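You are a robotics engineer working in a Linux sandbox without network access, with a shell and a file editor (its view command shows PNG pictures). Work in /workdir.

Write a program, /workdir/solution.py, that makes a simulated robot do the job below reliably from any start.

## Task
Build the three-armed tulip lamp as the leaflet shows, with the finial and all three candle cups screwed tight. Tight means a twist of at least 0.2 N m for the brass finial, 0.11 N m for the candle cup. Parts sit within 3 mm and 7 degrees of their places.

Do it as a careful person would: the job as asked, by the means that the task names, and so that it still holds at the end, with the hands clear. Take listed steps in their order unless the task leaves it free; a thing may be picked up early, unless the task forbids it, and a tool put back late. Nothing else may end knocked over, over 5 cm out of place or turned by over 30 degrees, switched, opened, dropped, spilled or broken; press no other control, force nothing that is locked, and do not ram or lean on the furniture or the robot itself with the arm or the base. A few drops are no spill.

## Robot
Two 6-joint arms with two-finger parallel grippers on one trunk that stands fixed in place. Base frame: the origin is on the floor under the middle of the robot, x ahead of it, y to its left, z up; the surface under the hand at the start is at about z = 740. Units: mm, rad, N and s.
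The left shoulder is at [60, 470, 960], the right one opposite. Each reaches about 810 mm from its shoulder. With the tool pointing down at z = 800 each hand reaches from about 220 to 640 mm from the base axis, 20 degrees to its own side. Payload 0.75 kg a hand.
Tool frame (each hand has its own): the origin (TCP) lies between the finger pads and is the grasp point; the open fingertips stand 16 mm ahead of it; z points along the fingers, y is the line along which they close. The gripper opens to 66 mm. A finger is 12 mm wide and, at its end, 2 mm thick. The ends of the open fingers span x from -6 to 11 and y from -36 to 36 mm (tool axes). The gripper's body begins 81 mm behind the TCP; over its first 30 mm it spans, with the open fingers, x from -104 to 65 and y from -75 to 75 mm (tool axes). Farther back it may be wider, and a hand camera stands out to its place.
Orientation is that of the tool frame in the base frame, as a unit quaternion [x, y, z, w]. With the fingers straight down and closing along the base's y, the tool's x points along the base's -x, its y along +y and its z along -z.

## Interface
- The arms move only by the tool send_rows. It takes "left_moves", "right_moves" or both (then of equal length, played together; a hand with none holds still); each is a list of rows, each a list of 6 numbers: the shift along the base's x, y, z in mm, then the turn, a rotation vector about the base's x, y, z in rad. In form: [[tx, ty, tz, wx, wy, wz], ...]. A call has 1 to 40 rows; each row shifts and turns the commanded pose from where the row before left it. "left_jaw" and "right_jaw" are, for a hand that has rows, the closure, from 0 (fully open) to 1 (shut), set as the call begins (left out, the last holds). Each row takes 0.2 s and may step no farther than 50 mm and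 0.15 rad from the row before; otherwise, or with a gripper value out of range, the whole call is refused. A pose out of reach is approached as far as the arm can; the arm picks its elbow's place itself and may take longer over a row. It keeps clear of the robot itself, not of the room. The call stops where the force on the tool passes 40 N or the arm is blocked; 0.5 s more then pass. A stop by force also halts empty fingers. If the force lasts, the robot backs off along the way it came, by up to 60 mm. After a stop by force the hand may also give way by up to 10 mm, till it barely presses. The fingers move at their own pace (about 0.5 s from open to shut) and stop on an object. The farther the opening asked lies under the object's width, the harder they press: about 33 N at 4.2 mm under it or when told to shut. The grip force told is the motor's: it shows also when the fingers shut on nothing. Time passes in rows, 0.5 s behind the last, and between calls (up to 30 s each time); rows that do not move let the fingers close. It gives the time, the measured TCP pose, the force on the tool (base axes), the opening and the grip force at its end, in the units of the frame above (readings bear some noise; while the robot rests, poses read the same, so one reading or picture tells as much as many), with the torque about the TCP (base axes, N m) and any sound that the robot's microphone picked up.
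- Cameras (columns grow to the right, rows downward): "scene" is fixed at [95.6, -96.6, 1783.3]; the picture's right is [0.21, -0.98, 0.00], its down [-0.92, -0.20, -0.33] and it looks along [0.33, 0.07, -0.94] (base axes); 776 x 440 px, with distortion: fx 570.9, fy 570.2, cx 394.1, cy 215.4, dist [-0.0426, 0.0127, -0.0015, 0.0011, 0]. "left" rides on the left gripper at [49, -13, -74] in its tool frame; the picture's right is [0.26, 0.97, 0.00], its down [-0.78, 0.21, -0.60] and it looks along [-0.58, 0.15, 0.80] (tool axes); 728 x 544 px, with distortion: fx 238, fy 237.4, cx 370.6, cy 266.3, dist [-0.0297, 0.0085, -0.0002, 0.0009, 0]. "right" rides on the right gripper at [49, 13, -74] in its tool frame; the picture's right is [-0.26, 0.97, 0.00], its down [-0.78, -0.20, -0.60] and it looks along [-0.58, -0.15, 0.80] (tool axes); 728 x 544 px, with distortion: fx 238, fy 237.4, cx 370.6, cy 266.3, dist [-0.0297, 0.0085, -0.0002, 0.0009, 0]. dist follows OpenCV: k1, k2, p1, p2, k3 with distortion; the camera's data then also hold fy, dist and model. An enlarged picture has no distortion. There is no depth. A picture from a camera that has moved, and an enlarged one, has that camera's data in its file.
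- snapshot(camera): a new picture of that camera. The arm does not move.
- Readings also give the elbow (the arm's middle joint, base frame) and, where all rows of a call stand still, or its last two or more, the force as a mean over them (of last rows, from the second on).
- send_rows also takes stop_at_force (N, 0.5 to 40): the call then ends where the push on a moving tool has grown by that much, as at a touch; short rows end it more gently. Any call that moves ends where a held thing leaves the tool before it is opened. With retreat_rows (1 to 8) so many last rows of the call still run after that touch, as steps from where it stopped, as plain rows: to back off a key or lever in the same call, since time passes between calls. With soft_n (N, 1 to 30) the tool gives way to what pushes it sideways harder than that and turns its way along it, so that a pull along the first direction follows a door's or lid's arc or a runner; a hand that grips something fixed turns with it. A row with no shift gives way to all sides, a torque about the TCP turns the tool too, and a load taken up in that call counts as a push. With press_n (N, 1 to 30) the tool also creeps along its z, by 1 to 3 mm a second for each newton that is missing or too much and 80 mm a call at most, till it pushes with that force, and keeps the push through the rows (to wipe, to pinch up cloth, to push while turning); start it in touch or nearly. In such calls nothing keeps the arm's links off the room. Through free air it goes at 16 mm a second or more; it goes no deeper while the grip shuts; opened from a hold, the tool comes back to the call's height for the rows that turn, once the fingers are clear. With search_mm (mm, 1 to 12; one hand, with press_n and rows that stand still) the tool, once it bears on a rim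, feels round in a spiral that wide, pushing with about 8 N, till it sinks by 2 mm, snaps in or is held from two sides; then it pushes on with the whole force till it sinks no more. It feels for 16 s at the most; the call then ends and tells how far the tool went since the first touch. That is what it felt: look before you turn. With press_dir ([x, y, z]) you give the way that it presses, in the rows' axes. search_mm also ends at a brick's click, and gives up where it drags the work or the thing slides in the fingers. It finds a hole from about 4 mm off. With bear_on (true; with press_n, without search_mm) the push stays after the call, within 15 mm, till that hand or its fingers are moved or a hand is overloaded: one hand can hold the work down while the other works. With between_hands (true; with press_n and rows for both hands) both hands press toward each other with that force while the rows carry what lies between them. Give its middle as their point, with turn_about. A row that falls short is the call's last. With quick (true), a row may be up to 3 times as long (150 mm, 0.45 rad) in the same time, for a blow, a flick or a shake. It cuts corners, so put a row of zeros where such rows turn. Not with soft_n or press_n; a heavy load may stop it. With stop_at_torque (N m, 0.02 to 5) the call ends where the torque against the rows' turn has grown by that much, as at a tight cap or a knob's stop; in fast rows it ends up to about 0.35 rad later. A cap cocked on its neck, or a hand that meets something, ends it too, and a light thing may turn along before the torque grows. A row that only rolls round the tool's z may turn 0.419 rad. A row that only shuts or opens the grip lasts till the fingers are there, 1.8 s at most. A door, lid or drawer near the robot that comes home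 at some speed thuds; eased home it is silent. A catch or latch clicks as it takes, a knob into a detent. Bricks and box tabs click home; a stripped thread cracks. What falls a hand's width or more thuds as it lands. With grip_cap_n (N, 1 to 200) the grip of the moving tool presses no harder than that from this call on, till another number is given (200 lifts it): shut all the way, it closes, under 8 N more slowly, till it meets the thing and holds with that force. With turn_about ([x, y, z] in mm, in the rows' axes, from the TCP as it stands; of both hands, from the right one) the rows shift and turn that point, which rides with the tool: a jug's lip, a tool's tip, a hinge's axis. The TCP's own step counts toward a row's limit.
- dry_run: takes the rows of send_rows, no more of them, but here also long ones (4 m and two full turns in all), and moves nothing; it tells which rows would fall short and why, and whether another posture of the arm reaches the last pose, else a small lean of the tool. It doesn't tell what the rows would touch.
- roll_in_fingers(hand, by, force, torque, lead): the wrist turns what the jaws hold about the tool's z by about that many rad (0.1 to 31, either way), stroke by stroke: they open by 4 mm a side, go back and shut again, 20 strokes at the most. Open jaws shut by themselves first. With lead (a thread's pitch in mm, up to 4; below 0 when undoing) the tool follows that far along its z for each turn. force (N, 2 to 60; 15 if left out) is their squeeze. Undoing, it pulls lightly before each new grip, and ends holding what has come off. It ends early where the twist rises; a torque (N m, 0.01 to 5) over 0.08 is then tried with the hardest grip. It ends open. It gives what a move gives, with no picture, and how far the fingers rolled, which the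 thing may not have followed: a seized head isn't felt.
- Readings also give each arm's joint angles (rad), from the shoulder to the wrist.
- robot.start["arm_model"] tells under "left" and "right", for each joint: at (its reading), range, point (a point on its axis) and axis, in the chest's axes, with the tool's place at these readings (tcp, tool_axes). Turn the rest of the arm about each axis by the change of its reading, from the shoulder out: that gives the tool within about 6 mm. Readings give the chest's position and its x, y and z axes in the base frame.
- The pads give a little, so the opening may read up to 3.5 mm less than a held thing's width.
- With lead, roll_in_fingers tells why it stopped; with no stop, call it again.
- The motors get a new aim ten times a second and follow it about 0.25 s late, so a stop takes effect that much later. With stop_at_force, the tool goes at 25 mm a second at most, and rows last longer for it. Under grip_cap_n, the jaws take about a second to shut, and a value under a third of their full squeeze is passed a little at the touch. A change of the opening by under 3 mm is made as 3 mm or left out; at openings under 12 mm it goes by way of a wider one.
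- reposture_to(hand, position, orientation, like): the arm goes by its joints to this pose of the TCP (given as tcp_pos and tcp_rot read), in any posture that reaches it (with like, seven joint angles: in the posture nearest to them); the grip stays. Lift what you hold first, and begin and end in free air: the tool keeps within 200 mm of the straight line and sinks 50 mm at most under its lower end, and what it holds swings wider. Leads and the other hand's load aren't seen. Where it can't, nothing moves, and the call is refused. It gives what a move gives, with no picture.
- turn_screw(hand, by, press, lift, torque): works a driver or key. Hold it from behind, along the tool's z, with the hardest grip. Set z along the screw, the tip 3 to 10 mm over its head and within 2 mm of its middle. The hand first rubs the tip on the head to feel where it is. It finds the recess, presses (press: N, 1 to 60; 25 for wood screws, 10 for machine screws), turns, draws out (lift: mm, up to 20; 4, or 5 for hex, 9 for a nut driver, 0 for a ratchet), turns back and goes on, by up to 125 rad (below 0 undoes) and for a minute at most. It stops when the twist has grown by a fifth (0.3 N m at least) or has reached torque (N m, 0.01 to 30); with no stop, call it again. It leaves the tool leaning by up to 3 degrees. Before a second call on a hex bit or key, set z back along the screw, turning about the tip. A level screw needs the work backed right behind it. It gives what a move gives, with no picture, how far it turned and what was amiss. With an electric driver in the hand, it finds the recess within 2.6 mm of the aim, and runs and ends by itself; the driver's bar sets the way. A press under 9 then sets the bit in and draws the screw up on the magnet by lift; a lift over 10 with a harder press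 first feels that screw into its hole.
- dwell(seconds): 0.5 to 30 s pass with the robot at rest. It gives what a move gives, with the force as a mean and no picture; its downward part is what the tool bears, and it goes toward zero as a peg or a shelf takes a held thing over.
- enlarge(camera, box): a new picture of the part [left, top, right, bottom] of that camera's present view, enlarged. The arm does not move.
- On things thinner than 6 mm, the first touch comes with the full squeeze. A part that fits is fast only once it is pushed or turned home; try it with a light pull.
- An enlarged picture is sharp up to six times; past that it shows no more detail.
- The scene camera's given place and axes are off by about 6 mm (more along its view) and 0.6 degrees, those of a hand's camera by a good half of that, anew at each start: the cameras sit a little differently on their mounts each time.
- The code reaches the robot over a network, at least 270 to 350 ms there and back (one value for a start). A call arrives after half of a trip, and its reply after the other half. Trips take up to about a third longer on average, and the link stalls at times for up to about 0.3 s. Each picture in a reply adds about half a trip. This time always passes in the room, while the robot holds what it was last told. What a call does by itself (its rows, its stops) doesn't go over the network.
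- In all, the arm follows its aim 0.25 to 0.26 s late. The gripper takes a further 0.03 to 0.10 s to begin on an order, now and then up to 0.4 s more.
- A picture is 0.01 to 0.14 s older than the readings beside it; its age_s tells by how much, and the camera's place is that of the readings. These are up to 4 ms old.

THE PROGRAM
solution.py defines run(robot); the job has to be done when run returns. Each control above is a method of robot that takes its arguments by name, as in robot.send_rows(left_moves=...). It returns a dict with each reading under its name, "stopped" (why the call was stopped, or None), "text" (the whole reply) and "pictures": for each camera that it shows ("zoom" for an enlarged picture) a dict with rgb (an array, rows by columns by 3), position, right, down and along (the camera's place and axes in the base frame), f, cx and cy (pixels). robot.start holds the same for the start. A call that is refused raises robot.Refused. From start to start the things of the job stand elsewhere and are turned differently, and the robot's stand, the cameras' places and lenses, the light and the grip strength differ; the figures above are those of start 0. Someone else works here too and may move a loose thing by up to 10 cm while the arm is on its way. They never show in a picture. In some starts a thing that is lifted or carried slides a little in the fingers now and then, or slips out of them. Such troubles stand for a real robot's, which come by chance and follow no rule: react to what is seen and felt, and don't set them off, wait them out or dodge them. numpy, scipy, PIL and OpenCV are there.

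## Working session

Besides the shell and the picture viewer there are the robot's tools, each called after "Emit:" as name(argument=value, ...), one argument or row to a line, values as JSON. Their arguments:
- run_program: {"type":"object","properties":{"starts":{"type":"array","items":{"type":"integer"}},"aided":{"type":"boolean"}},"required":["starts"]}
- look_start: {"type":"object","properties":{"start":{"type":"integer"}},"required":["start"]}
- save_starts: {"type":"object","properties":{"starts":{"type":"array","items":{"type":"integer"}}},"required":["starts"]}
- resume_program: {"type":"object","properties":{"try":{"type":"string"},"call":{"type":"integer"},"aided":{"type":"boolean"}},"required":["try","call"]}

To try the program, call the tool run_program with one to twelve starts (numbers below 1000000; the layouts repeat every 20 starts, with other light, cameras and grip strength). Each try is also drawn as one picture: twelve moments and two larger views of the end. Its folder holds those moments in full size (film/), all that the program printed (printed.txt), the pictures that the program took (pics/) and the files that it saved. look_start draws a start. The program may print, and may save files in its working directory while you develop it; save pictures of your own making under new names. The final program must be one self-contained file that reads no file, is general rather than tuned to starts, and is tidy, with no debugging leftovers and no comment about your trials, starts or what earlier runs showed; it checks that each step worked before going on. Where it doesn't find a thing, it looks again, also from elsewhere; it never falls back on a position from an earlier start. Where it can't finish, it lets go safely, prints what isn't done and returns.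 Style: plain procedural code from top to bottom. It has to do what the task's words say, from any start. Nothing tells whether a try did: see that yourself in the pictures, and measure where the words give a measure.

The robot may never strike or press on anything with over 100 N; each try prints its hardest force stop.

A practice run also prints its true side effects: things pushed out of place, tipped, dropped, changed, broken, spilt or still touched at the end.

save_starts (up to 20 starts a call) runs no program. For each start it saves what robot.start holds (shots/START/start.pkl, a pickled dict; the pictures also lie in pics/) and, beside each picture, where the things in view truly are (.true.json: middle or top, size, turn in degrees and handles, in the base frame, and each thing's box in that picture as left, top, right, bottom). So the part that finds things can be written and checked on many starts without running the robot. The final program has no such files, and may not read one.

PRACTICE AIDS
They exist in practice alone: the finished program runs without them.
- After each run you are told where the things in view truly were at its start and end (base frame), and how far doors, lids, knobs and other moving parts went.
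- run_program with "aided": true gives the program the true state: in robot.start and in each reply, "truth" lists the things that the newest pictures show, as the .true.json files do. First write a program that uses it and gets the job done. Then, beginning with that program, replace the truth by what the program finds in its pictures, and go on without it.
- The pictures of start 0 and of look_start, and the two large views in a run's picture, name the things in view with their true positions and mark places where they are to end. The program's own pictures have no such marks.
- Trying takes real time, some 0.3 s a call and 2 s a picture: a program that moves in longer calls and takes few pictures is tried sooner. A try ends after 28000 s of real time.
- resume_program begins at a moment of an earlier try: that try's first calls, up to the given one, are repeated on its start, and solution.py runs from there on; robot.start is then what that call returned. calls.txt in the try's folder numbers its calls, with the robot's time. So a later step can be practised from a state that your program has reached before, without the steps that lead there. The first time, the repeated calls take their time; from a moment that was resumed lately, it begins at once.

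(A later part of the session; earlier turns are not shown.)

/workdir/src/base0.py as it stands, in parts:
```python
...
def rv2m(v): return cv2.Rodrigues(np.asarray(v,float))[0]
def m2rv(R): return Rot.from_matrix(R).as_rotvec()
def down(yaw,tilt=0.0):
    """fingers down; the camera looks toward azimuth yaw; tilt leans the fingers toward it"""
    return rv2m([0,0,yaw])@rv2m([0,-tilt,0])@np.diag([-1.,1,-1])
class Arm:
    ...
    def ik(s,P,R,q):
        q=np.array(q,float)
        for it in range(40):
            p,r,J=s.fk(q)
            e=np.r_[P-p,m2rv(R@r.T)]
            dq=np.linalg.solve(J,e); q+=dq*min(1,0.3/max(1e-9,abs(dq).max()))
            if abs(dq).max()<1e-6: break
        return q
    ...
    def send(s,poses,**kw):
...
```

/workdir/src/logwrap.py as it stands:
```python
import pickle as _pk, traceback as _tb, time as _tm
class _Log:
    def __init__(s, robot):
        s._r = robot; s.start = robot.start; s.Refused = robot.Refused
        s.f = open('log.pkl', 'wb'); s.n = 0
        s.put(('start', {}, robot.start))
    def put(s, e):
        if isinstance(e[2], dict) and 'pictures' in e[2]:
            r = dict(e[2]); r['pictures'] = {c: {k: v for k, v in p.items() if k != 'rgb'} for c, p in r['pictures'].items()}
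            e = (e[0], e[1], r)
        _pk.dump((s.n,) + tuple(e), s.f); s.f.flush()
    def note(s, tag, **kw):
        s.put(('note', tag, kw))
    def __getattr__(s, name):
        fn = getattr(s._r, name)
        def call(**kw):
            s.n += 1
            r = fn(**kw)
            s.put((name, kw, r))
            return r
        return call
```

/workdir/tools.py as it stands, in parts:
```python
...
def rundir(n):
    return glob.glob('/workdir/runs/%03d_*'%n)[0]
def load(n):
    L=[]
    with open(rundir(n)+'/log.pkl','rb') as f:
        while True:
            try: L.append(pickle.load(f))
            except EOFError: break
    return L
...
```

Emit:
run_program(
  starts=[0],
  aided=true,
)

```text
start 0: the program ran to its end; ended at 99 s after 77 calls; force stops 0; side effects: none; picture: runs/005_start0/film.png
truly, at the start (base frame, mm): lamp foot middle [390.0, -103.0, 806.0], turned -58.0 degrees; turquoise bead middle [220.0, -253.0, 754.0], turned -97.0 degrees; lamp hub middle [286.0, -383.0, 756.0], turned -64.0 degrees; lamp arm middle [260.0, 165.0, 782.0], turned -90.0 degrees; drip pan middle [450.0, 63.0, 746.0], turned -98.0 degrees; short candle middle [530.0, 240.0, 780.0], turned -90.0 degrees; tulip shade middle [609.0, -256.0, 790.0], turned -112.0 degrees; lamp arm middle [315.0, 165.0, 782.0], turned -90.0 degrees; drip pan middle [434.0, 165.0, 746.0], turned -91.0 degrees; short candle middle [530.0, 180.0, 780.0], turned -90.0 degrees; tulip shade middle [484.0, -261.0, 790.0], turned -59.0 degrees; lamp arm middle [370.0, 165.0, 782.0], turned -90.0 degrees; drip pan middle [437.0, 309.0, 746.0], turned -114.0 degrees; short candle middle [530.0, 120.0, 780.0], turned -90.0 degrees; tulip shade middle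 [496.0, -455.0, 790.0], turned -88.0 degrees; brass finial middle [266.0, -463.0, 764.0], turned -77.0 degrees
truly, at the end (base frame, mm): lamp foot middle [390.0, -103.0, 806.0], turned -58.0 degrees; turquoise bead middle [220.0, -253.0, 754.0], turned -97.0 degrees; lamp hub middle [286.0, -383.0, 756.0], turned -64.0 degrees; lamp arm middle [260.0, 165.0, 782.0], turned -90.0 degrees; drip pan middle [450.0, 63.0, 746.0], turned -98.0 degrees; short candle middle [530.0, 240.0, 780.0], turned -90.0 degrees; tulip shade middle [609.0, -256.0, 790.0], turned -112.0 degrees; lamp arm middle [315.0, 165.0, 782.0], turned -90.0 degrees; drip pan middle [434.0, 165.0, 746.0], turned -91.0 degrees; short candle middle [530.0, 180.0, 780.0], turned -90.0 degrees; tulip shade middle [484.0, -261.0, 790.0], turned -59.0 degrees; lamp arm middle [370.0, 165.0, 782.0], turned -90.0 degrees; drip pan middle [437.0, 309.0, 746.0], turned -114.0 degrees; short candle middle [530.0, 120.0, 780.0], turned -90.0 degrees; tulip shade middle [496.0, -455.0, 790.0], turned -88.0 degrees; brass finial middle [266.0, -463.0, 764.0], turned -77.0 degrees
2. -39.] err [  0.3  18.3 -27.8 -72.7  12.2  96.5] off [  19.8  176.5   49.3 -159.  -246.8  158. ]
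right goto 2 [-3.6  1.  -0.6] [ -8.  -3. -20.] err [ -2.5   3.7  -9.6 -29.   11.2  40.1] off [  18.1  179.1   42.6 -179.3 -242.3  186.1]
right goto 3 [ 0.   1.4 -0.2] [-10.  -2.  -7.] err [  4.   -1.5  -0.7 -27.4   9.3  31.7] off [  20.9  178.1   42.1 -190.2 -238.6  208.2]
right goto 0 [-14.5   5.5   9.2] [-25.  -7. -10.] err [ -3.2  64.9 -37.8 -76.3 -31.8  69.7] off [  17.3  200.3   58.8 -201.  -281.5  205.3]
right goto 1 [-5.5  6.6 -0.2] [-30.   1. -13.] err [ -1.4  12.8 -19.7 -97.3   9.3  92.6] off [  16.7  209.2   45.1 -269.1 -275.   270.1]
right goto 2 [-0.7  4.  -0.9] [-19.   3.  -9.] err [  1.1  -0.7  -4.4 -65.1   8.2  65.7] off [  17.4  208.7   42.  -314.7 -271.7  316.1]
right goto 3 [2.6 4.3 1.2] [-14.   7. -15.] err [ -1.9  -1.    4.4 -52.5   5.7  57.2] off [  16.1  208.3   45.1 -351.4 -267.7  356.2]
left goto 0 [-3.1  4.4  1.6] [ 3. -6.  4.] err [  3.9  17.8 -18.3  -8.9  -0.1  14.1] off [ 11.4   6.9  -6.  -19.7  -9.9  18. ]
left goto 1 [-0.9  1.3 -0.2] [-0. -4.  7.] err [ 1.6  3.  -4.8 -3.2 -0.2 10.3] off [ 12.5   9.   -9.3 -22.  -10.   25.2]
left goto 2 [-0.1 -0.1 -0.5] [ 1. -3.  7.] err [ 0.8 -1.9  0.6 -2.8  0.2  9.9] off [ 12.8   7.6  -8.9 -23.1  -9.9  29.2]
left goto 0 [-1.1 -0.9 -0.9] [ 8. -3.  3.] err [  0.3  -1.2  -2.2 -10.2   2.7  10.7] off [ 11.3   5.6 -12.2 -23.3  -2.3  28.2]
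left goto 1 [-0.4 -0.2 -0.5] [-2.  0.  3.] err [-2.3 -0.9 -1.2  3.5  2.1 -2.8] off [  9.7   5.3 -12.7 -20.8  -1.5  26.2]
left goto 2 [ 0.4 -0.5 -0. ] [-2.  2.  3.] err [-2.   0.2 -0.3  3.2  2.6 -1.5] off [  8.9   5.3 -12.8 -19.5  -0.5  25.6]
left goto 3 [ 0.7 -0.6  0.6] [0. 0. 1.] err [-0.8 -0.   3.2  0.3 -2.5 -0.9] off [  8.6   5.3 -10.6 -19.3  -2.2  25.3]
left goto 0 [-2.5  0.1 -0.1] [8. 1. 3.] err [ -0.2   6.3 -12.9 -11.6  11.5  10.3] off [  8.4   4.1 -13.8 -33.6   2.3  33.5]
left goto 1 [-0.6  0.2 -0.1] [-2. -6.  2.] err [ 0.2 -0.3  1.2 -5.1 -5.2  6.7] off [  8.4   3.9 -13.  -37.2  -1.4  38.1]
left goto 2 [ 0.9 -0.1  0.4] [0. 4. 2.] err [ 0.4 -0.3  1.7  2.3  1.2  0.2] off [  8.6   3.8 -12.3 -35.5  -0.5  38.2]
left goto 3 [-1.9 -0.3 -0.5] [-6. -5.  1.] err [-3.9  0.1 -0.7  4.5 -6.7 -5.9] off [  5.8   3.8 -12.8 -32.4  -5.2  34.1]
left goto 0 [0.9 0.8 1.9] [ 5.  7. -3.] err [ 2.   8.2 -5.   2.8  5.5 -3.6] off [  6.9   6.4 -12.  -12.5  -0.   12.4]
left goto 1 [-0.1  0.4 -0.1] [-4.  1.  1.] err [-0.8 -1.1  0.9  3.  -2.9 -2. ] off [  6.4   5.7 -11.4 -11.3  -2.   11.6]
```

```bash
cd /workdir; head -24 runs/005_start0/printed.txt; python3 - <<'E'
from tools import *
L=load(5)
for n,name,kw,r in L[1:32]:
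    if name=='send_rows': print(n,len(kw.get('right_moves',[])),r['text'].split('\n')[0],r['right_tcp_pos'],r['right_joint angles'],[k for k in r if k not in L[1][3]], )
E
```

```text
right goto 0 [-6.4  0.2  3.2] [-6. -4.  0.] err [  4.8  32.4 -14.8  -9.8 -21.7  13. ] off [  8.3  30.6  -1.  -14.9 -28.6  14.2]
right goto 1 [-0.9  0.2  0.1] [-2. -2. -8.] err [-0.   2.7 -2.6 -2.2 -1.   9.4] off [  8.3  32.5  -2.8 -16.4 -29.3  20.8]
right goto 2 [0.4 0.4 0.2] [-2. -2. -6.] err [ 0.1 -1.9  2.1 -3.3 -1.3  9.1] off [  8.3  31.2  -1.3 -17.8 -29.8  24.4]
right goto 3 [ 0.1 -0.7  0.8] [0. 6. 6.] err [ 2.5  6.6 -2.6  1.8  1.6 -4.9] off [ 10.1  35.7  -3.1 -16.5 -28.7  21. ]
right goto 0 [-2.5  0.6  0.4] [-3. -7. -3.] err [-3.2  3.9 -3.9 -8.6 -4.4  6.7] off [ 15.3  24.   -1.8 -24.5 -23.2  35.6]
right goto 1 [ 0.2  0.2 -0.5] [-4. -1.  1.] err [ 2.1 -3.4  0.9 -5.2  2.8  4.7] off [ 16.8  21.6  -1.1 -28.2 -21.2  37.5]
right goto 2 [-0.7  0.2  0.9] [-2. -2. -1.] err [-1.6  3.7 -0.3 -1.9 -4.4 -0.1] off [ 15.6  24.2  -1.3 -29.5 -24.3  37.4]
right goto 3 [1.4 0.7 0.2] [-5.  7. -1.] err [ 0.5  0.1  0.1 -2.5  8.1  3.3] off [ 16.   24.3  -1.2 -30.5 -18.6  39.8]
right goto 0 [-2.1 -2.3 24.4] [ 4. -7. -0.] err [   2.6   81.8   23.8   -5.3 -113.5    6.4] off [ 14.   72.2  19.7 -23.5 -98.6  27.3]
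right goto 1 [-2.  -2.7 24.1] [ 5. -9. -0.] err [   3.4   81.6   22.8   -5.3 -113.3    7.3] off [  15.3  104.9   28.8  -25.6 -144.    30.2]
right goto 2 [-1.9 -2.7 24.1] [ 5. -9. -0.] err [   3.6   81.5   22.4   -5.2 -112.1    7.4] off [  16.8  137.4   37.7  -27.7 -188.8   33.2]
right goto 3 [-2.  -2.9 23.9] [ 5. -9. -0.] err [   4.4   81.3   22.    -5.4 -111.9    7.7] off [  18.5  170.    46.5  -29.9 -233.6   36.3]
right goto 0 [ 3.3  4.9 -9.5] [ 3. -3.  6.] err [ -1.7 -32.3  13.2  -0.2  14.9  -6.7] off [  15.2   77.8  103.9  -24.5 -207.5   22.6]
right goto 1 [ 1.6  0.9 -2.2] [ 4. -5. -3.] err [  1.8 -13.   11.1  -0.4  -5.3   4.9] off [  16.5   68.7  111.7  -24.7 -211.2   26.1]
right goto 2 [ 0.4  0.3 -0.9] [3. 3. 6.] err [-1.5 -2.2 -0.1  3.7  2.5 -8.4] off [  15.4   67.1  111.6  -22.1 -209.4   20.2]
right goto 3 [-0.1  0.4 -0.7] [-2. -5.  4.] err [ 1.9 -2.4  0.8 -6.3  0.5 -0.5] off [  16.8   66.2  111.9  -26.5 -209.2   19.9]
right goto 0 [-18.5 -12.3  12.1] [-15. -21. -22.] err [  0.   89.6 -63.1 -75.7 -27.3  80.5] off [  19.7  163.7   68.7 -108.1 -255.3   90.5]
right goto 1 [-9.1 -1.7 -0.4] [-13. -12. -39.] err [  0.3  18.3 -27.8 -72.7  12.2  96.5] off [  19.8  176.5   49.3 -159.  -246.8  158. ]
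right goto 2 [-3.6  1.  -0.6] [ -8.  -3. -20.] err [ -2.5   3.7  -9.6 -29.   11.2  40.1] off [  18.1  179.1   42.6 -179.3 -242.3  186.1]
right goto 3 [ 0.   1.4 -0.2] [-10.  -2.  -7.] err [  4.   -1.5  -0.7 -27.4   9.3  31.7] off [  20.9  178.1   42.1 -190.2 -238.6  208.2]
right goto 0 [-14.5   5.5   9.2] [-25.  -7. -10.] err [ -3.2  64.9 -37.8 -76.3 -31.8  69.7] off [  17.3  200.3   58.8 -201.  -281.5  205.3]
right goto 1 [-5.5  6.6 -0.2] [-30.   1. -13.] err [ -1.4  12.8 -19.7 -97.3   9.3  92.6] off [  16.7  209.2   45.1 -269.1 -275.   270.1]
right goto 2 [-0.7  4.  -0.9] [-19.   3.  -9.] err [  1.1  -0.7  -4.4 -65.1   8.2  65.7] off [  17.4  208.7   42.  -314.7 -271.7  316.1]
right goto 3 [2.6 4.3 1.2] [-14.   7. -15.] err [ -1.9  -1.    4.4 -52.5   5.7  57.2] off [  16.1  208.3   45.1 -351.4 -267.7  356.2]
1 2 t: 1.1 [374.8, -184.2, 978.0] [0.74, 0.255, 0.0, 1.508, -0.005, 1.391, 0.737] []
2 12 t: 4.4 [235.9, -461.2, 986.6] [0.031, -0.602, 0.0, 2.356, 0.017, 1.379, 0.024] []
3 7 t: 6.7 [229.1, -462.8, 820.4] [0.035, -0.202, 0.0, 2.733, 0.009, 0.616, 0.026] []
4 2 t: 7.9 [234.6, -462.8, 817.3] [0.04, -0.173, 0.0, 2.721, 0.002, 0.595, 0.03] []
5 2 t: 9.1 [235.9, -462.6, 817.4] [0.04, -0.168, 0.0, 2.716, 0.003, 0.595, 0.03] []
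6 2 t: 10.3 [235.6, -463.7, 818.0] [0.038, -0.176, 0.0, 2.721, -0.002, 0.593, 0.044] []
9 4 t: 13.0 [238.5, -464.5, 891.3] [0.024, -0.44, 0.0, 2.597, 0.005, 0.974, 0.026] []
10 5 t: 14.9 [257.6, -393.5, 886.0] [0.372, -0.284, 0.0, 2.494, -0.003, 0.942, 0.023] []
11 4 t: 16.5 [254.9, -392.8, 809.6] [0.374, -0.035, 0.0, 2.608, 0.009, 0.574, 0.014] []
12 2 t: 17.8 [257.6, -393.2, 808.7] [0.368, -0.028, 0.0, 2.602, 0.005, 0.567, 0.016] []
13 2 t: 19.0 [256.7, -393.2, 810.1] [0.372, -0.035, 0.0, 2.604, 0.002, 0.574, 0.021] []
14 2 t: 20.2 [258.8, -392.7, 809.4] [0.37, -0.031, 0.0, 2.604, 0.002, 0.562, 0.017] []
17 4 t: 22.8 [261.6, -394.0, 891.6] [0.368, -0.302, 0.0, 2.487, -0.01, 0.944, 0.033] []
18 8 t: 25.2 [203.1, -279.9, 886.9] [0.927, -0.195, 0.0, 2.407, -0.002, 0.944, -0.119] []
19 3 t: 26.5 [202.5, -282.0, 854.5] [0.918, -0.117, 0.0, 2.466, 0.005, 0.801, -0.133] ['right hand out of reach, approached as far as the arm can']
20 2 t: 27.6 [202.6, -282.4, 854.2] [0.918, -0.117, 0.0, 2.468, 0.005, 0.801, -0.134] ['right hand out of reach, approached as far as the arm can']
21 2 t: 28.6 [202.7, -282.4, 854.2] [0.918, -0.117, 0.0, 2.468, 0.005, 0.799, -0.134] ['right hand out of reach, approached as far as the arm can']
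22 2 t: 29.7 [202.6, -282.6, 854.0] [0.916, -0.117, 0.0, 2.468, 0.005, 0.799, -0.134] ['right hand out of reach, approached as far as the arm can']
25 4 t: 32.3 [216.8, -266.3, 933.4] [0.915, -0.227, 0.0, 2.255, 0.002, 1.127, -0.133] []
26 6 t: 34.3 [327.9, -162.8, 898.6] [0.857, 0.279, 0.0, 1.754, -0.005, 1.114, 0.077] []
27 2 t: 35.6 [330.6, -160.8, 913.1] [0.852, 0.269, 0.0, 1.716, 0.0, 1.162, 0.07] []
28 2 t: 36.9 [328.9, -164.8, 920.4] [0.848, 0.25, 0.0, 1.717, 0.0, 1.182, 0.059] []
29 2 t: 38.1 [327.7, -165.4, 921.7] [0.852, 0.239, 0.0, 1.73, -0.003, 1.175, 0.072] []
30 2 t: 39.3 [327.2, -165.3, 921.9] [0.848, 0.239, 0.0, 1.728, 0.007, 1.176, 0.065] []
```

```bash
cd /workdir; ls runs/005_start0/pics/*.png | xargs -n1 basename | tr '\n' ' '; cat >> tools.py <<'E'
def sheet(files,out,cols=2,scale=1.0,rot=False):
    ims=[cv2.imread(f) if isinstance(f,str) else f for f in files]
    if rot: ims=[np.ascontiguousarray(i[::-1,::-1]) for i in ims]
    if scale!=1: ims=[cv2.resize(i,None,fx=scale,fy=scale,interpolation=cv2.INTER_AREA if scale<1 else cv2.INTER_CUBIC) for i in ims]
    h=max(i.shape[0] for i in ims);w=max(i.shape[1] for i in ims)
    rows=(len(ims)+cols-1)//cols
    S=np.zeros((rows*h,cols*w,3),np.uint8)
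    for k,(i,f) in enumerate(zip(ims,files)):
        i=i.copy()
        if isinstance(f,str): cv2.putText(i,os.path.basename(f)[:-4],(3,14),0,0.5,(0,255,255),1)
        S[k//cols*h:k//cols*h+i.shape[0],k%cols*w:k%cols*w+i.shape[1]]=i
    cv2.imwrite(out,S)
def pics(n,pat='*'): return sorted(glob.glob(rundir(n)+'/pics/'+pat+'.png'))
E
python3 -c "
from tools import *
z=pics(5,'*zoom')
sheet(z[:6],'v/a.png',2,rot=True)
sheet(z[6:],'v/b.png',2,rot=True)
"
```

```text
000_left.png 000_right.png 000_scene.png 008_right.png 009_zoom.png 018_right.png 019_zoom.png 027_right.png 028_zoom.png 037_right.png 038_zoom.png 047_right.png 048_zoom.png 057_right.png 058_zoom.png 066_left.png 067_zoom.png 075_left.png 076_zoom.png 085_left.png 086_zoom.png 092_left.png 093_zoom.png 
```

View /workdir/v/a.png

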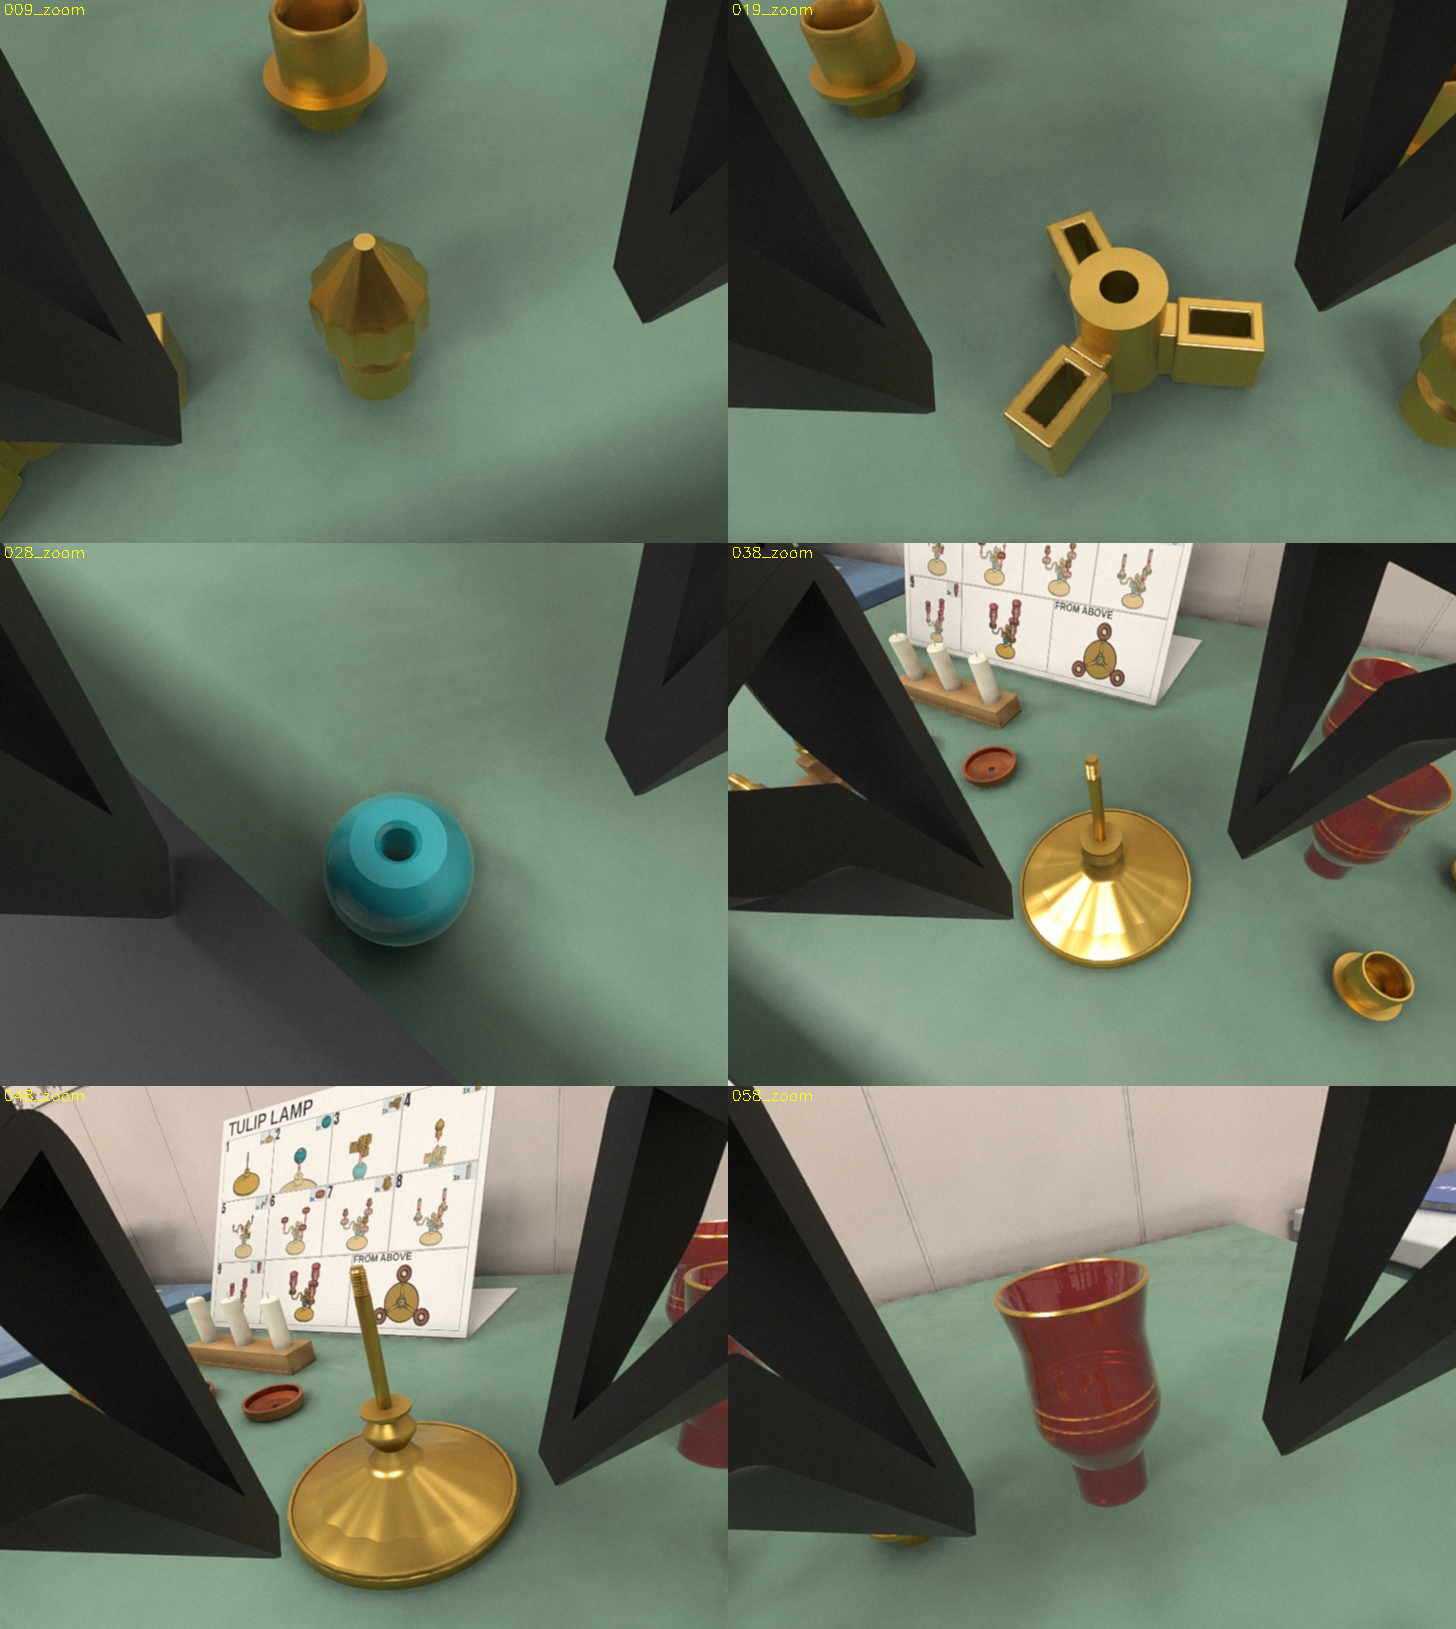

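View /workdir/v/b.png

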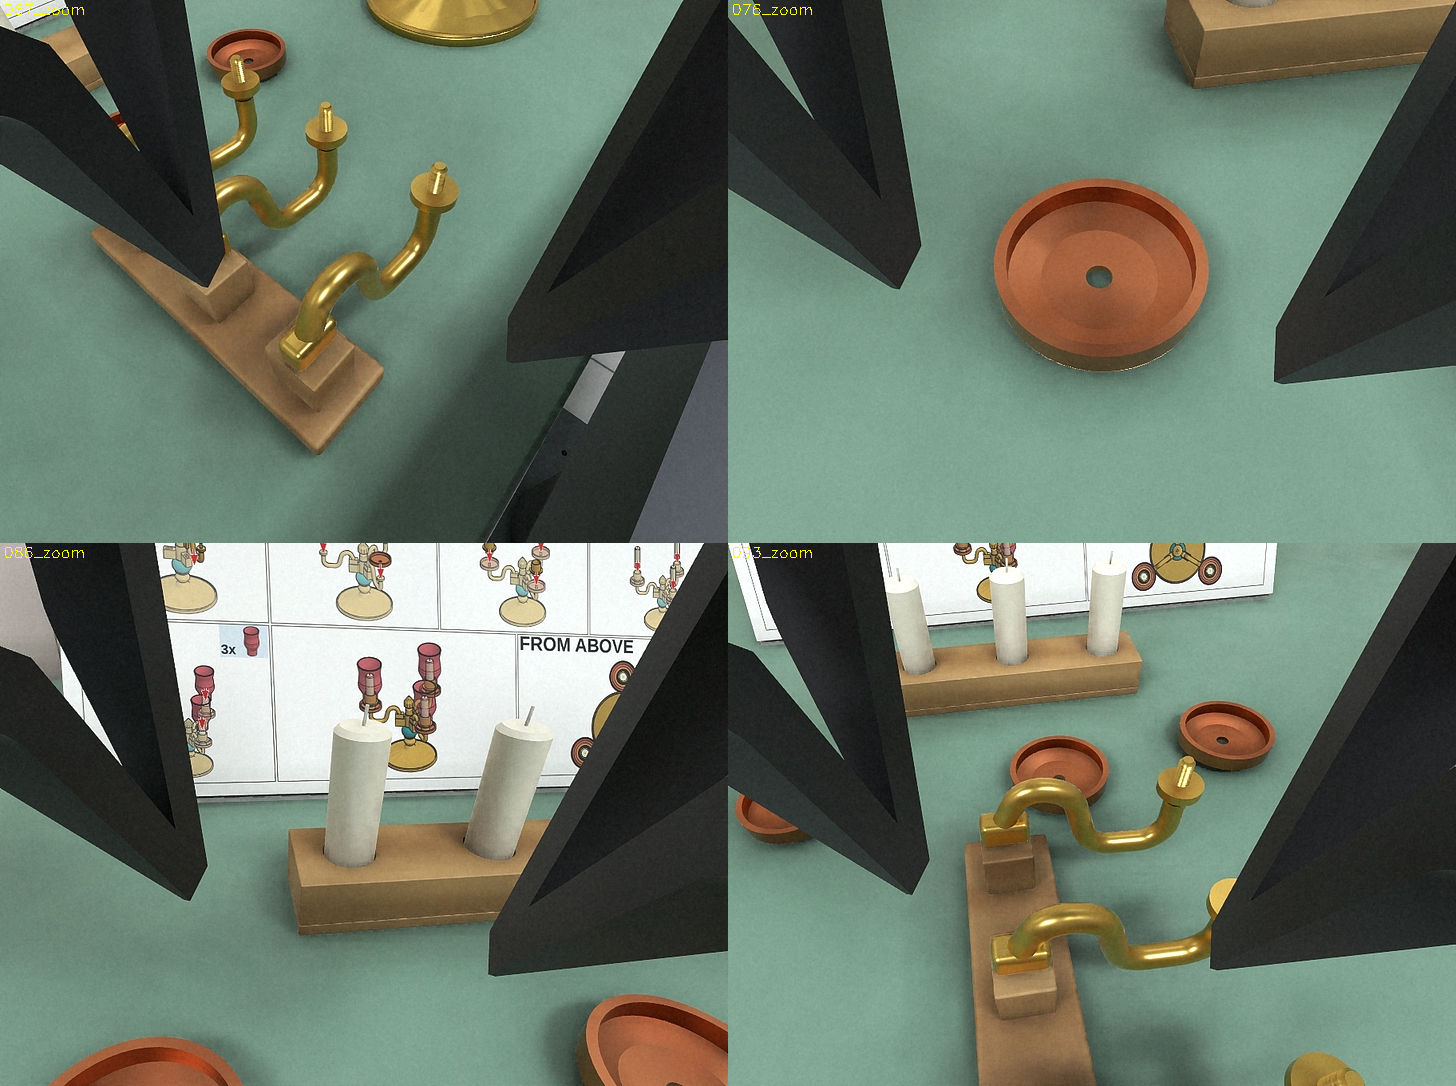

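```bash
cd /workdir; cat > src/exp3.py <<'E'
def run(robot):
    robot=_Log(robot)
    A=Arm(robot,'right')
    rng=np.random.default_rng(0)
    d=np.radians
    def raw(P,R,step=30):
        P=np.array(P,float);w=m2rv(R@A.Rc.T)
        n=int(max(1,np.ceil(np.linalg.norm(P-A.Pc)/step),np.ceil(np.linalg.norm(w)/0.12)))
        P0,R0=A.Pc,A.Rc
        q0=A.q
        A.send([(P0+(P-P0)*i/n,rv2m(w*i/n)@R0) for i in range(1,n+1)])
        qc=A.ik(P,R,A.q)
        q1=A.ik(P0+(P-P0)*(n-1)/n,rv2m(w*(n-1)/n)@R0,A.q)
        s='%s q %s v %s e %s'%(np.round(P),np.round(A.q,2),np.round((qc-q1)*1000),np.round((qc-A.q)*1000,1))
        A.send([(P,R)]*2)
        s+=' -> %s'%np.round((qc-A.q)*1000,1)
        print(s)
    np.set_printoptions(suppress=True,linewidth=200)
    home=([375,-343,920],down(0))
    for k in range(4):
        raw([400,-300,920],down(0));raw(*home)
        for i in range(7):
            a=rng.uniform(-0.3,1.1);r=rng.uniform(230,540)
            raw([60+r*np.cos(a),-470+r*np.sin(a),rng.uniform(910,1000)],down(a+rng.uniform(-1,1),rng.choice([0,0,0.4])))
    raw([400,-300,920],down(0));raw(*home)
E
cat src/logwrap.py src/base0.py src/exp3.py > solution.py
```

```text
(no output)
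```

Emit:
run_program(
  starts=[1,22],
)

```text
start 1: the program ran to its end; ended at 153 s after 76 calls; force stops 1, the hardest at 40 N; side effects: none; picture: runs/006_start1/film.png
truly, at the start (base frame, mm): lamp foot middle [412.0, -101.0, 806.0], turned -109.0 degrees; turquoise bead middle [232.0, -290.0, 754.0], turned -123.0 degrees; lamp hub middle [266.0, -444.0, 756.0], turned -103.0 degrees; lamp arm middle [260.0, 115.0, 782.0], turned -90.0 degrees; drip pan middle [550.0, 7.0, 746.0], turned -88.0 degrees; short candle middle [530.0, 190.0, 780.0], turned -90.0 degrees; tulip shade middle [395.0, -268.0, 790.0], turned -59.0 degrees; lamp arm middle [315.0, 115.0, 782.0], turned -90.0 degrees; drip pan middle [469.0, 116.0, 746.0], turned -64.0 degrees; short candle middle [530.0, 130.0, 780.0], turned -90.0 degrees; tulip shade middle [639.0, -406.0, 790.0], turned -52.0 degrees; lamp arm middle [370.0, 115.0, 782.0], turned -90.0 degrees; drip pan middle [433.0, 253.0, 746.0], turned -118.0 degrees; short candle middle [530.0, 70.0, 780.0], turned -90.0 degrees; tulip shade middle [475.0, -534.0, 790.0], turned -79.0 degrees; brass finial middle [306.0, -558.0, 764.0], turned -114.0 degrees
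truly, at the end (base frame, mm): lamp foot middle [412.0, -101.0, 806.0], turned -109.0 degrees; turquoise bead middle [232.0, -290.0, 754.0], turned -123.0 degrees; lamp hub middle [266.0, -444.0, 756.0], turned -103.0 degrees; lamp arm middle [260.0, 115.0, 782.0], turned -90.0 degrees; drip pan middle [550.0, 7.0, 746.0], turned -88.0 degrees; short candle middle [530.0, 190.0, 780.0], turned -90.0 degrees; tulip shade middle [395.0, -268.0, 790.0], turned -59.0 degrees; lamp arm middle [315.0, 115.0, 782.0], turned -90.0 degrees; drip pan middle [469.0, 116.0, 746.0], turned -64.0 degrees; short candle middle [530.0, 130.0, 780.0], turned -90.0 degrees; tulip shade middle [639.0, -406.0, 790.0], turned -52.0 degrees; lamp arm middle [370.0, 115.0, 782.0], turned -90.0 degrees; drip pan middle [433.0, 253.0, 746.0], turned -118.0 degrees; short candle middle [530.0, 70.0, 780.0], turned -90.0 degrees; tulip shade middle [475.0, -534.0, 790.0], turned -79.0 degrees; brass finial middle [306.0, -558.0, 764.0], turned -114.0 degrees
-318.  981.] q [ 0.31  0.23  1.55 -0.02  1.39  0.21] v [-71.  -7.   1.   0.   6.  44.] e [ 83.3 -83.6 107.5  20.4 -49.6 -41.7] -> [ 85.1 -83.4 108.8  20.7 -49.8 -41.9]
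[ 458. -137.  920.] q [ 0.52  0.41  1.5   0.29  0.92 -0.63] v [  16.   43.  -33.   48.  -35. -119.] e [ 97.2  -9.   44.  -23.1 -52.5 -45.2] -> [ 95.6 -10.6  47.2 -25.  -51.3 -44.2]
[347. -24. 911.] q [ 0.9   0.63  1.1   0.01  1.4  -0.68] v [  60.   71. -122.  -31.  111.  -27.] e [ 93.9  46.  -49.8 -10.9  18.5 -47.4] -> [ 88.8  41.4 -40.2  -3.3  11.8 -45.9]
[ 400. -300.  920.] q [ 0.38  0.24  1.73 -0.03  1.2   0.51] v [-47. -17.  22.   0.  -5.  68.] e [ 86.7 -70.3 107.8  26.6 -60.2 -47.5] -> [ 87.4 -70.3 107.2  26.3 -61.  -50.6]
[ 375. -343.  920.] q [ 0.29  0.11  1.89 -0.03  1.16  0.43] v [-42. -59.  78.  -0. -18. -42.] e [ 91.2 -68.1 111.3  26.1 -63.  -47.3] -> [ 93.4 -65.3 106.4  24.5 -60.6 -46.4]
[ 200. -232.  998.] q [ 0.59 -0.39  2.19  0.41  1.22 -1.21] v [ 33.  -7.  -7.  21.  14. -87.] e [210.6 -13.7  41.8 -34.1 -98.1  49.8] -> [207.5 -11.1  39.9 -35.1 -97.7  49.3]
[ 310. -185.  931.] q [ 0.73  0.11  1.83  0.01  1.18 -0.59] v [   4.  115. -104.  -65.   44.  103.] e [119.9  34.5  -4.9  -6.1 -10.9 -12.1] -> [119.3  28.4   0.5  -2.6 -12.5 -14.7]
[ 456. -441.  950.] q [-0.17  0.14  1.79  0.41  1.05 -1.14] v [-86.  33. -38.  53.  11. -57.] e [ 69.1 -79.8 142.3   0.7 -74.9 -91.8] -> [ 74.1 -81.3 145.4  -4.3 -76.3 -83.8]
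[ 503. -580.  965.] q [-0.14  0.35  1.44 -0.39  1.19  1.29] v [ -7.  34. -52. -15.  57. 103.] e [  46.6 -106.6  191.1   -0.9  -75.7  -43.5] -> [  47.  -108.9  194.8   -0.6  -79.4  -44.2]
[ 507. -597.  956.] q [-0.45  0.37  1.44  0.38  1.14 -1.02] v [ -15.   26.  -35.   26.   55. -133.] e [  35.1 -108.2  197.5    1.7  -80.7 -137.7] -> [  35.4 -109.9  200.2    1.   -83.4 -135.7]
[ 540. -571.  916.] q [-0.25  0.64  1.06 -0.02  1.44  0.4 ] v [ 12.  41. -55. -13.  54. 124.] e [  41.3 -123.6  249.4   17.3 -123.5  -86.2] -> [  40.5 -124.7  251.5   17.8 -123.5  -92.5]
[ 260. -119.  933.] q [ 0.95  0.16  1.75 -0.02  1.23  0.55] v [ 66.  39. -59.   0.  20.   8.] e [100.7  63.1 -36.   22.5 -24.  -39. ] -> [ 98.   61.7 -32.8  22.4 -25.8 -40. ]
[ 400. -300.  920.] q [ 0.37  0.18  1.77 -0.03  1.19  0.51] v [-75.  16. -15.  -0.  -0.  -8.] e [ 88.6 -16.8  65.4  26.7 -52.  -45.6] -> [ 89.8 -19.5  67.7  26.6 -51.9 -45.9]
[ 375. -343.  920.] q [ 0.29  0.11  1.91 -0.03  1.15  0.43] v [-42. -59.  78.  -0. -18. -42.] e [ 93.9 -60.1  93.2  26.5 -54.3 -47.1] -> [ 95.4 -58.5  90.2  26.5 -53.7 -45.9]

start 22: the program ran to its end; ended at 149 s after 76 calls; force stops 0; side effects: none; picture: runs/006_start22/film.png
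truly, at the start (base frame, mm): lamp foot middle [405.0, -134.0, 806.0], turned -118.0 degrees; turquoise bead middle [230.0, -205.0, 754.0], turned -97.0 degrees; lamp hub middle [309.0, -391.0, 756.0], turned -101.0 degrees; lamp arm middle [260.0, 165.0, 782.0], turned -90.0 degrees; drip pan middle [364.0, 25.0, 746.0], turned -56.0 degrees; short candle middle [530.0, 240.0, 780.0], turned -90.0 degrees; tulip shade middle [552.0, -152.0, 790.0], turned -81.0 degrees; lamp arm middle [315.0, 165.0, 782.0], turned -90.0 degrees; drip pan middle [439.0, 166.0, 746.0], turned -97.0 degrees; short candle middle [530.0, 180.0, 780.0], turned -90.0 degrees; tulip shade middle [584.0, -309.0, 790.0], turned -71.0 degrees; lamp arm middle [370.0, 165.0, 782.0], turned -90.0 degrees; drip pan middle [361.0, 293.0, 746.0], turned -73.0 degrees; short candle middle [530.0, 120.0, 780.0], turned -90.0 degrees; tulip shade middle [463.0, -369.0, 790.0], turned -96.0 degrees; brass finial middle [284.0, -497.0, 764.0], turned -59.0 degrees
truly, at the end (base frame, mm): lamp foot middle [405.0, -134.0, 806.0], turned -118.0 degrees; turquoise bead middle [230.0, -205.0, 754.0], turned -97.0 degrees; lamp hub middle [309.0, -391.0, 756.0], turned -101.0 degrees; lamp arm middle [260.0, 165.0, 782.0], turned -90.0 degrees; drip pan middle [364.0, 25.0, 746.0], turned -56.0 degrees; short candle middle [530.0, 240.0, 780.0], turned -90.0 degrees; tulip shade middle [552.0, -152.0, 790.0], turned -81.0 degrees; lamp arm middle [315.0, 165.0, 782.0], turned -90.0 degrees; drip pan middle [439.0, 166.0, 746.0], turned -97.0 degrees; short candle middle [530.0, 180.0, 780.0], turned -90.0 degrees; tulip shade middle [584.0, -309.0, 790.0], turned -71.0 degrees; lamp arm middle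 [370.0, 165.0, 782.0], turned -90.0 degrees; drip pan middle [361.0, 293.0, 746.0], turned -73.0 degrees; short candle middle [530.0, 120.0, 780.0], turned -90.0 degrees; tulip shade middle [463.0, -369.0, 790.0], turned -96.0 degrees; brass finial middle [284.0, -497.0, 764.0], turned -59.0 degrees
 1.3   6.4 -20.6 -17.9   7.7] -> [  9.8  -2.   13.3 -20.2 -22.1   9.1]
[ 424. -318.  981.] q [0.4  0.17 1.65 0.02 1.34 0.16] v [-71.  -7.   1.   0.   6.  44.] e [ -3.1 -21.8   4.2 -15.   -1.2  10.9] -> [ -1.2 -20.    1.9 -15.3  -1.1  10.1]
[ 458. -137.  920.] q [ 0.61  0.39  1.55  0.28  0.89 -0.68] v [  16.   42.  -33.   48.  -35. -119.] e [  7.8   5.2   0.2 -18.2 -27.5  12.4] -> [  7.    3.6   3.  -19.7 -26.5  16. ]
[347. -24. 911.] q [ 0.99  0.67  1.04  0.02  1.43 -0.74] v [  60.   71. -122.  -31.  111.  -27.] e [ 10.7  -1.4   8.1 -21.3 -16.6  10.8] -> [  9.6  -4.3  14.3 -19.3 -20.7  10.1]
[ 400. -300.  920.] q [0.47 0.18 1.83 0.01 1.15 0.45] v [-47. -17.  22.   0.  -5.  68.] e [ -2.5 -17.8   5.8  -5.   -9.3  12.1] -> [  1.  -16.1   2.4  -4.6  -5.4   9.8]
[ 375. -343.  920.] q [0.39 0.06 2.   0.01 1.11 0.38] v [-42. -59.  78.  -0. -18. -42.] e [ -3.1 -12.1   5.2  -6.2 -10.6   3.4] -> [-1.  -7.6 -0.7 -6.1 -8.7  5.4]
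[ 200. -232.  998.] q [ 0.78 -0.38  2.23  0.4   1.15 -1.17] v [ 33.  -7.  -7.  21.  14. -87.] e [ 22.4 -18.7   4.7 -18.7 -31.   11.1] -> [ 13.9 -18.7   8.5 -15.4 -32.8   9.1]
[ 310. -185.  931.] q [ 0.85  0.13  1.84  0.02  1.18 -0.62] v [   4.  115. -104.  -65.   44.  103.] e [  5.8  20.6 -11.7 -23.9 -13.9  20.5] -> [  4.9  16.2  -7.7 -20.7 -14.1  19.6]
[ 456. -441.  950.] q [-0.1   0.04  1.94  0.43  1.01 -1.25] v [-86.  33. -38.  53.  11. -57.] e [  7.9  15.3  -8.8 -13.1 -28.9  16.3] -> [ 11.   12.2  -6.6 -17.3 -29.4  20. ]
[ 503. -580.  965.] q [-0.09  0.21  1.65 -0.39  1.11  1.23] v [ -7.  34. -52. -15.  57. 103.] e [ -3.   27.6 -26.4  -0.8   5.2  15.2] -> [ -2.9  25.9 -24.6   0.9   4.7  11.6]
[ 507. -597.  956.] q [-0.43  0.24  1.64  0.4   1.09 -1.17] v [ -15.   26.  -35.   26.   55. -133.] e [ 10.3  12.4  -6.  -16.6 -30.    7.4] -> [ 11.9  10.5  -2.5 -19.1 -36.1  16.6]
[ 540. -571.  916.] q [-0.22  0.49  1.34  0.01  1.31  0.29] v [ 12.  41. -55. -13.  54. 124.] e [  9.1  27.7 -31.8  -9.9   6.8  17.1] -> [  8.4  24.5 -29.2  -9.7   5.8  14.8]
[ 260. -119.  933.] q [1.05 0.19 1.74 0.01 1.21 0.51] v [ 66.  39. -59.   0.  20.   8.] e [  1.3  33.9 -22.7  -6.9  -4.7   5.9] -> [ -0.4  31.9 -18.9  -7.2  -6.4   4.6]
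[ 400. -300.  920.] q [0.47 0.14 1.87 0.01 1.14 0.46] v [-75.  16. -15.  -0.  -0.  -8.] e [ -4.6  27.3 -30.   -6.8  -0.9   6.4] -> [ -2.6  26.8 -29.1  -6.9  -1.3   6.4]
[ 375. -343.  920.] q [0.38 0.04 2.01 0.01 1.11 0.37] v [-42. -59.  78.  -0. -18. -42.] e [  1.2   4.2  -9.9  -8.7 -10.4  10.6] -> [  3.2   7.3 -14.2  -8.7  -8.8  10.6]
```

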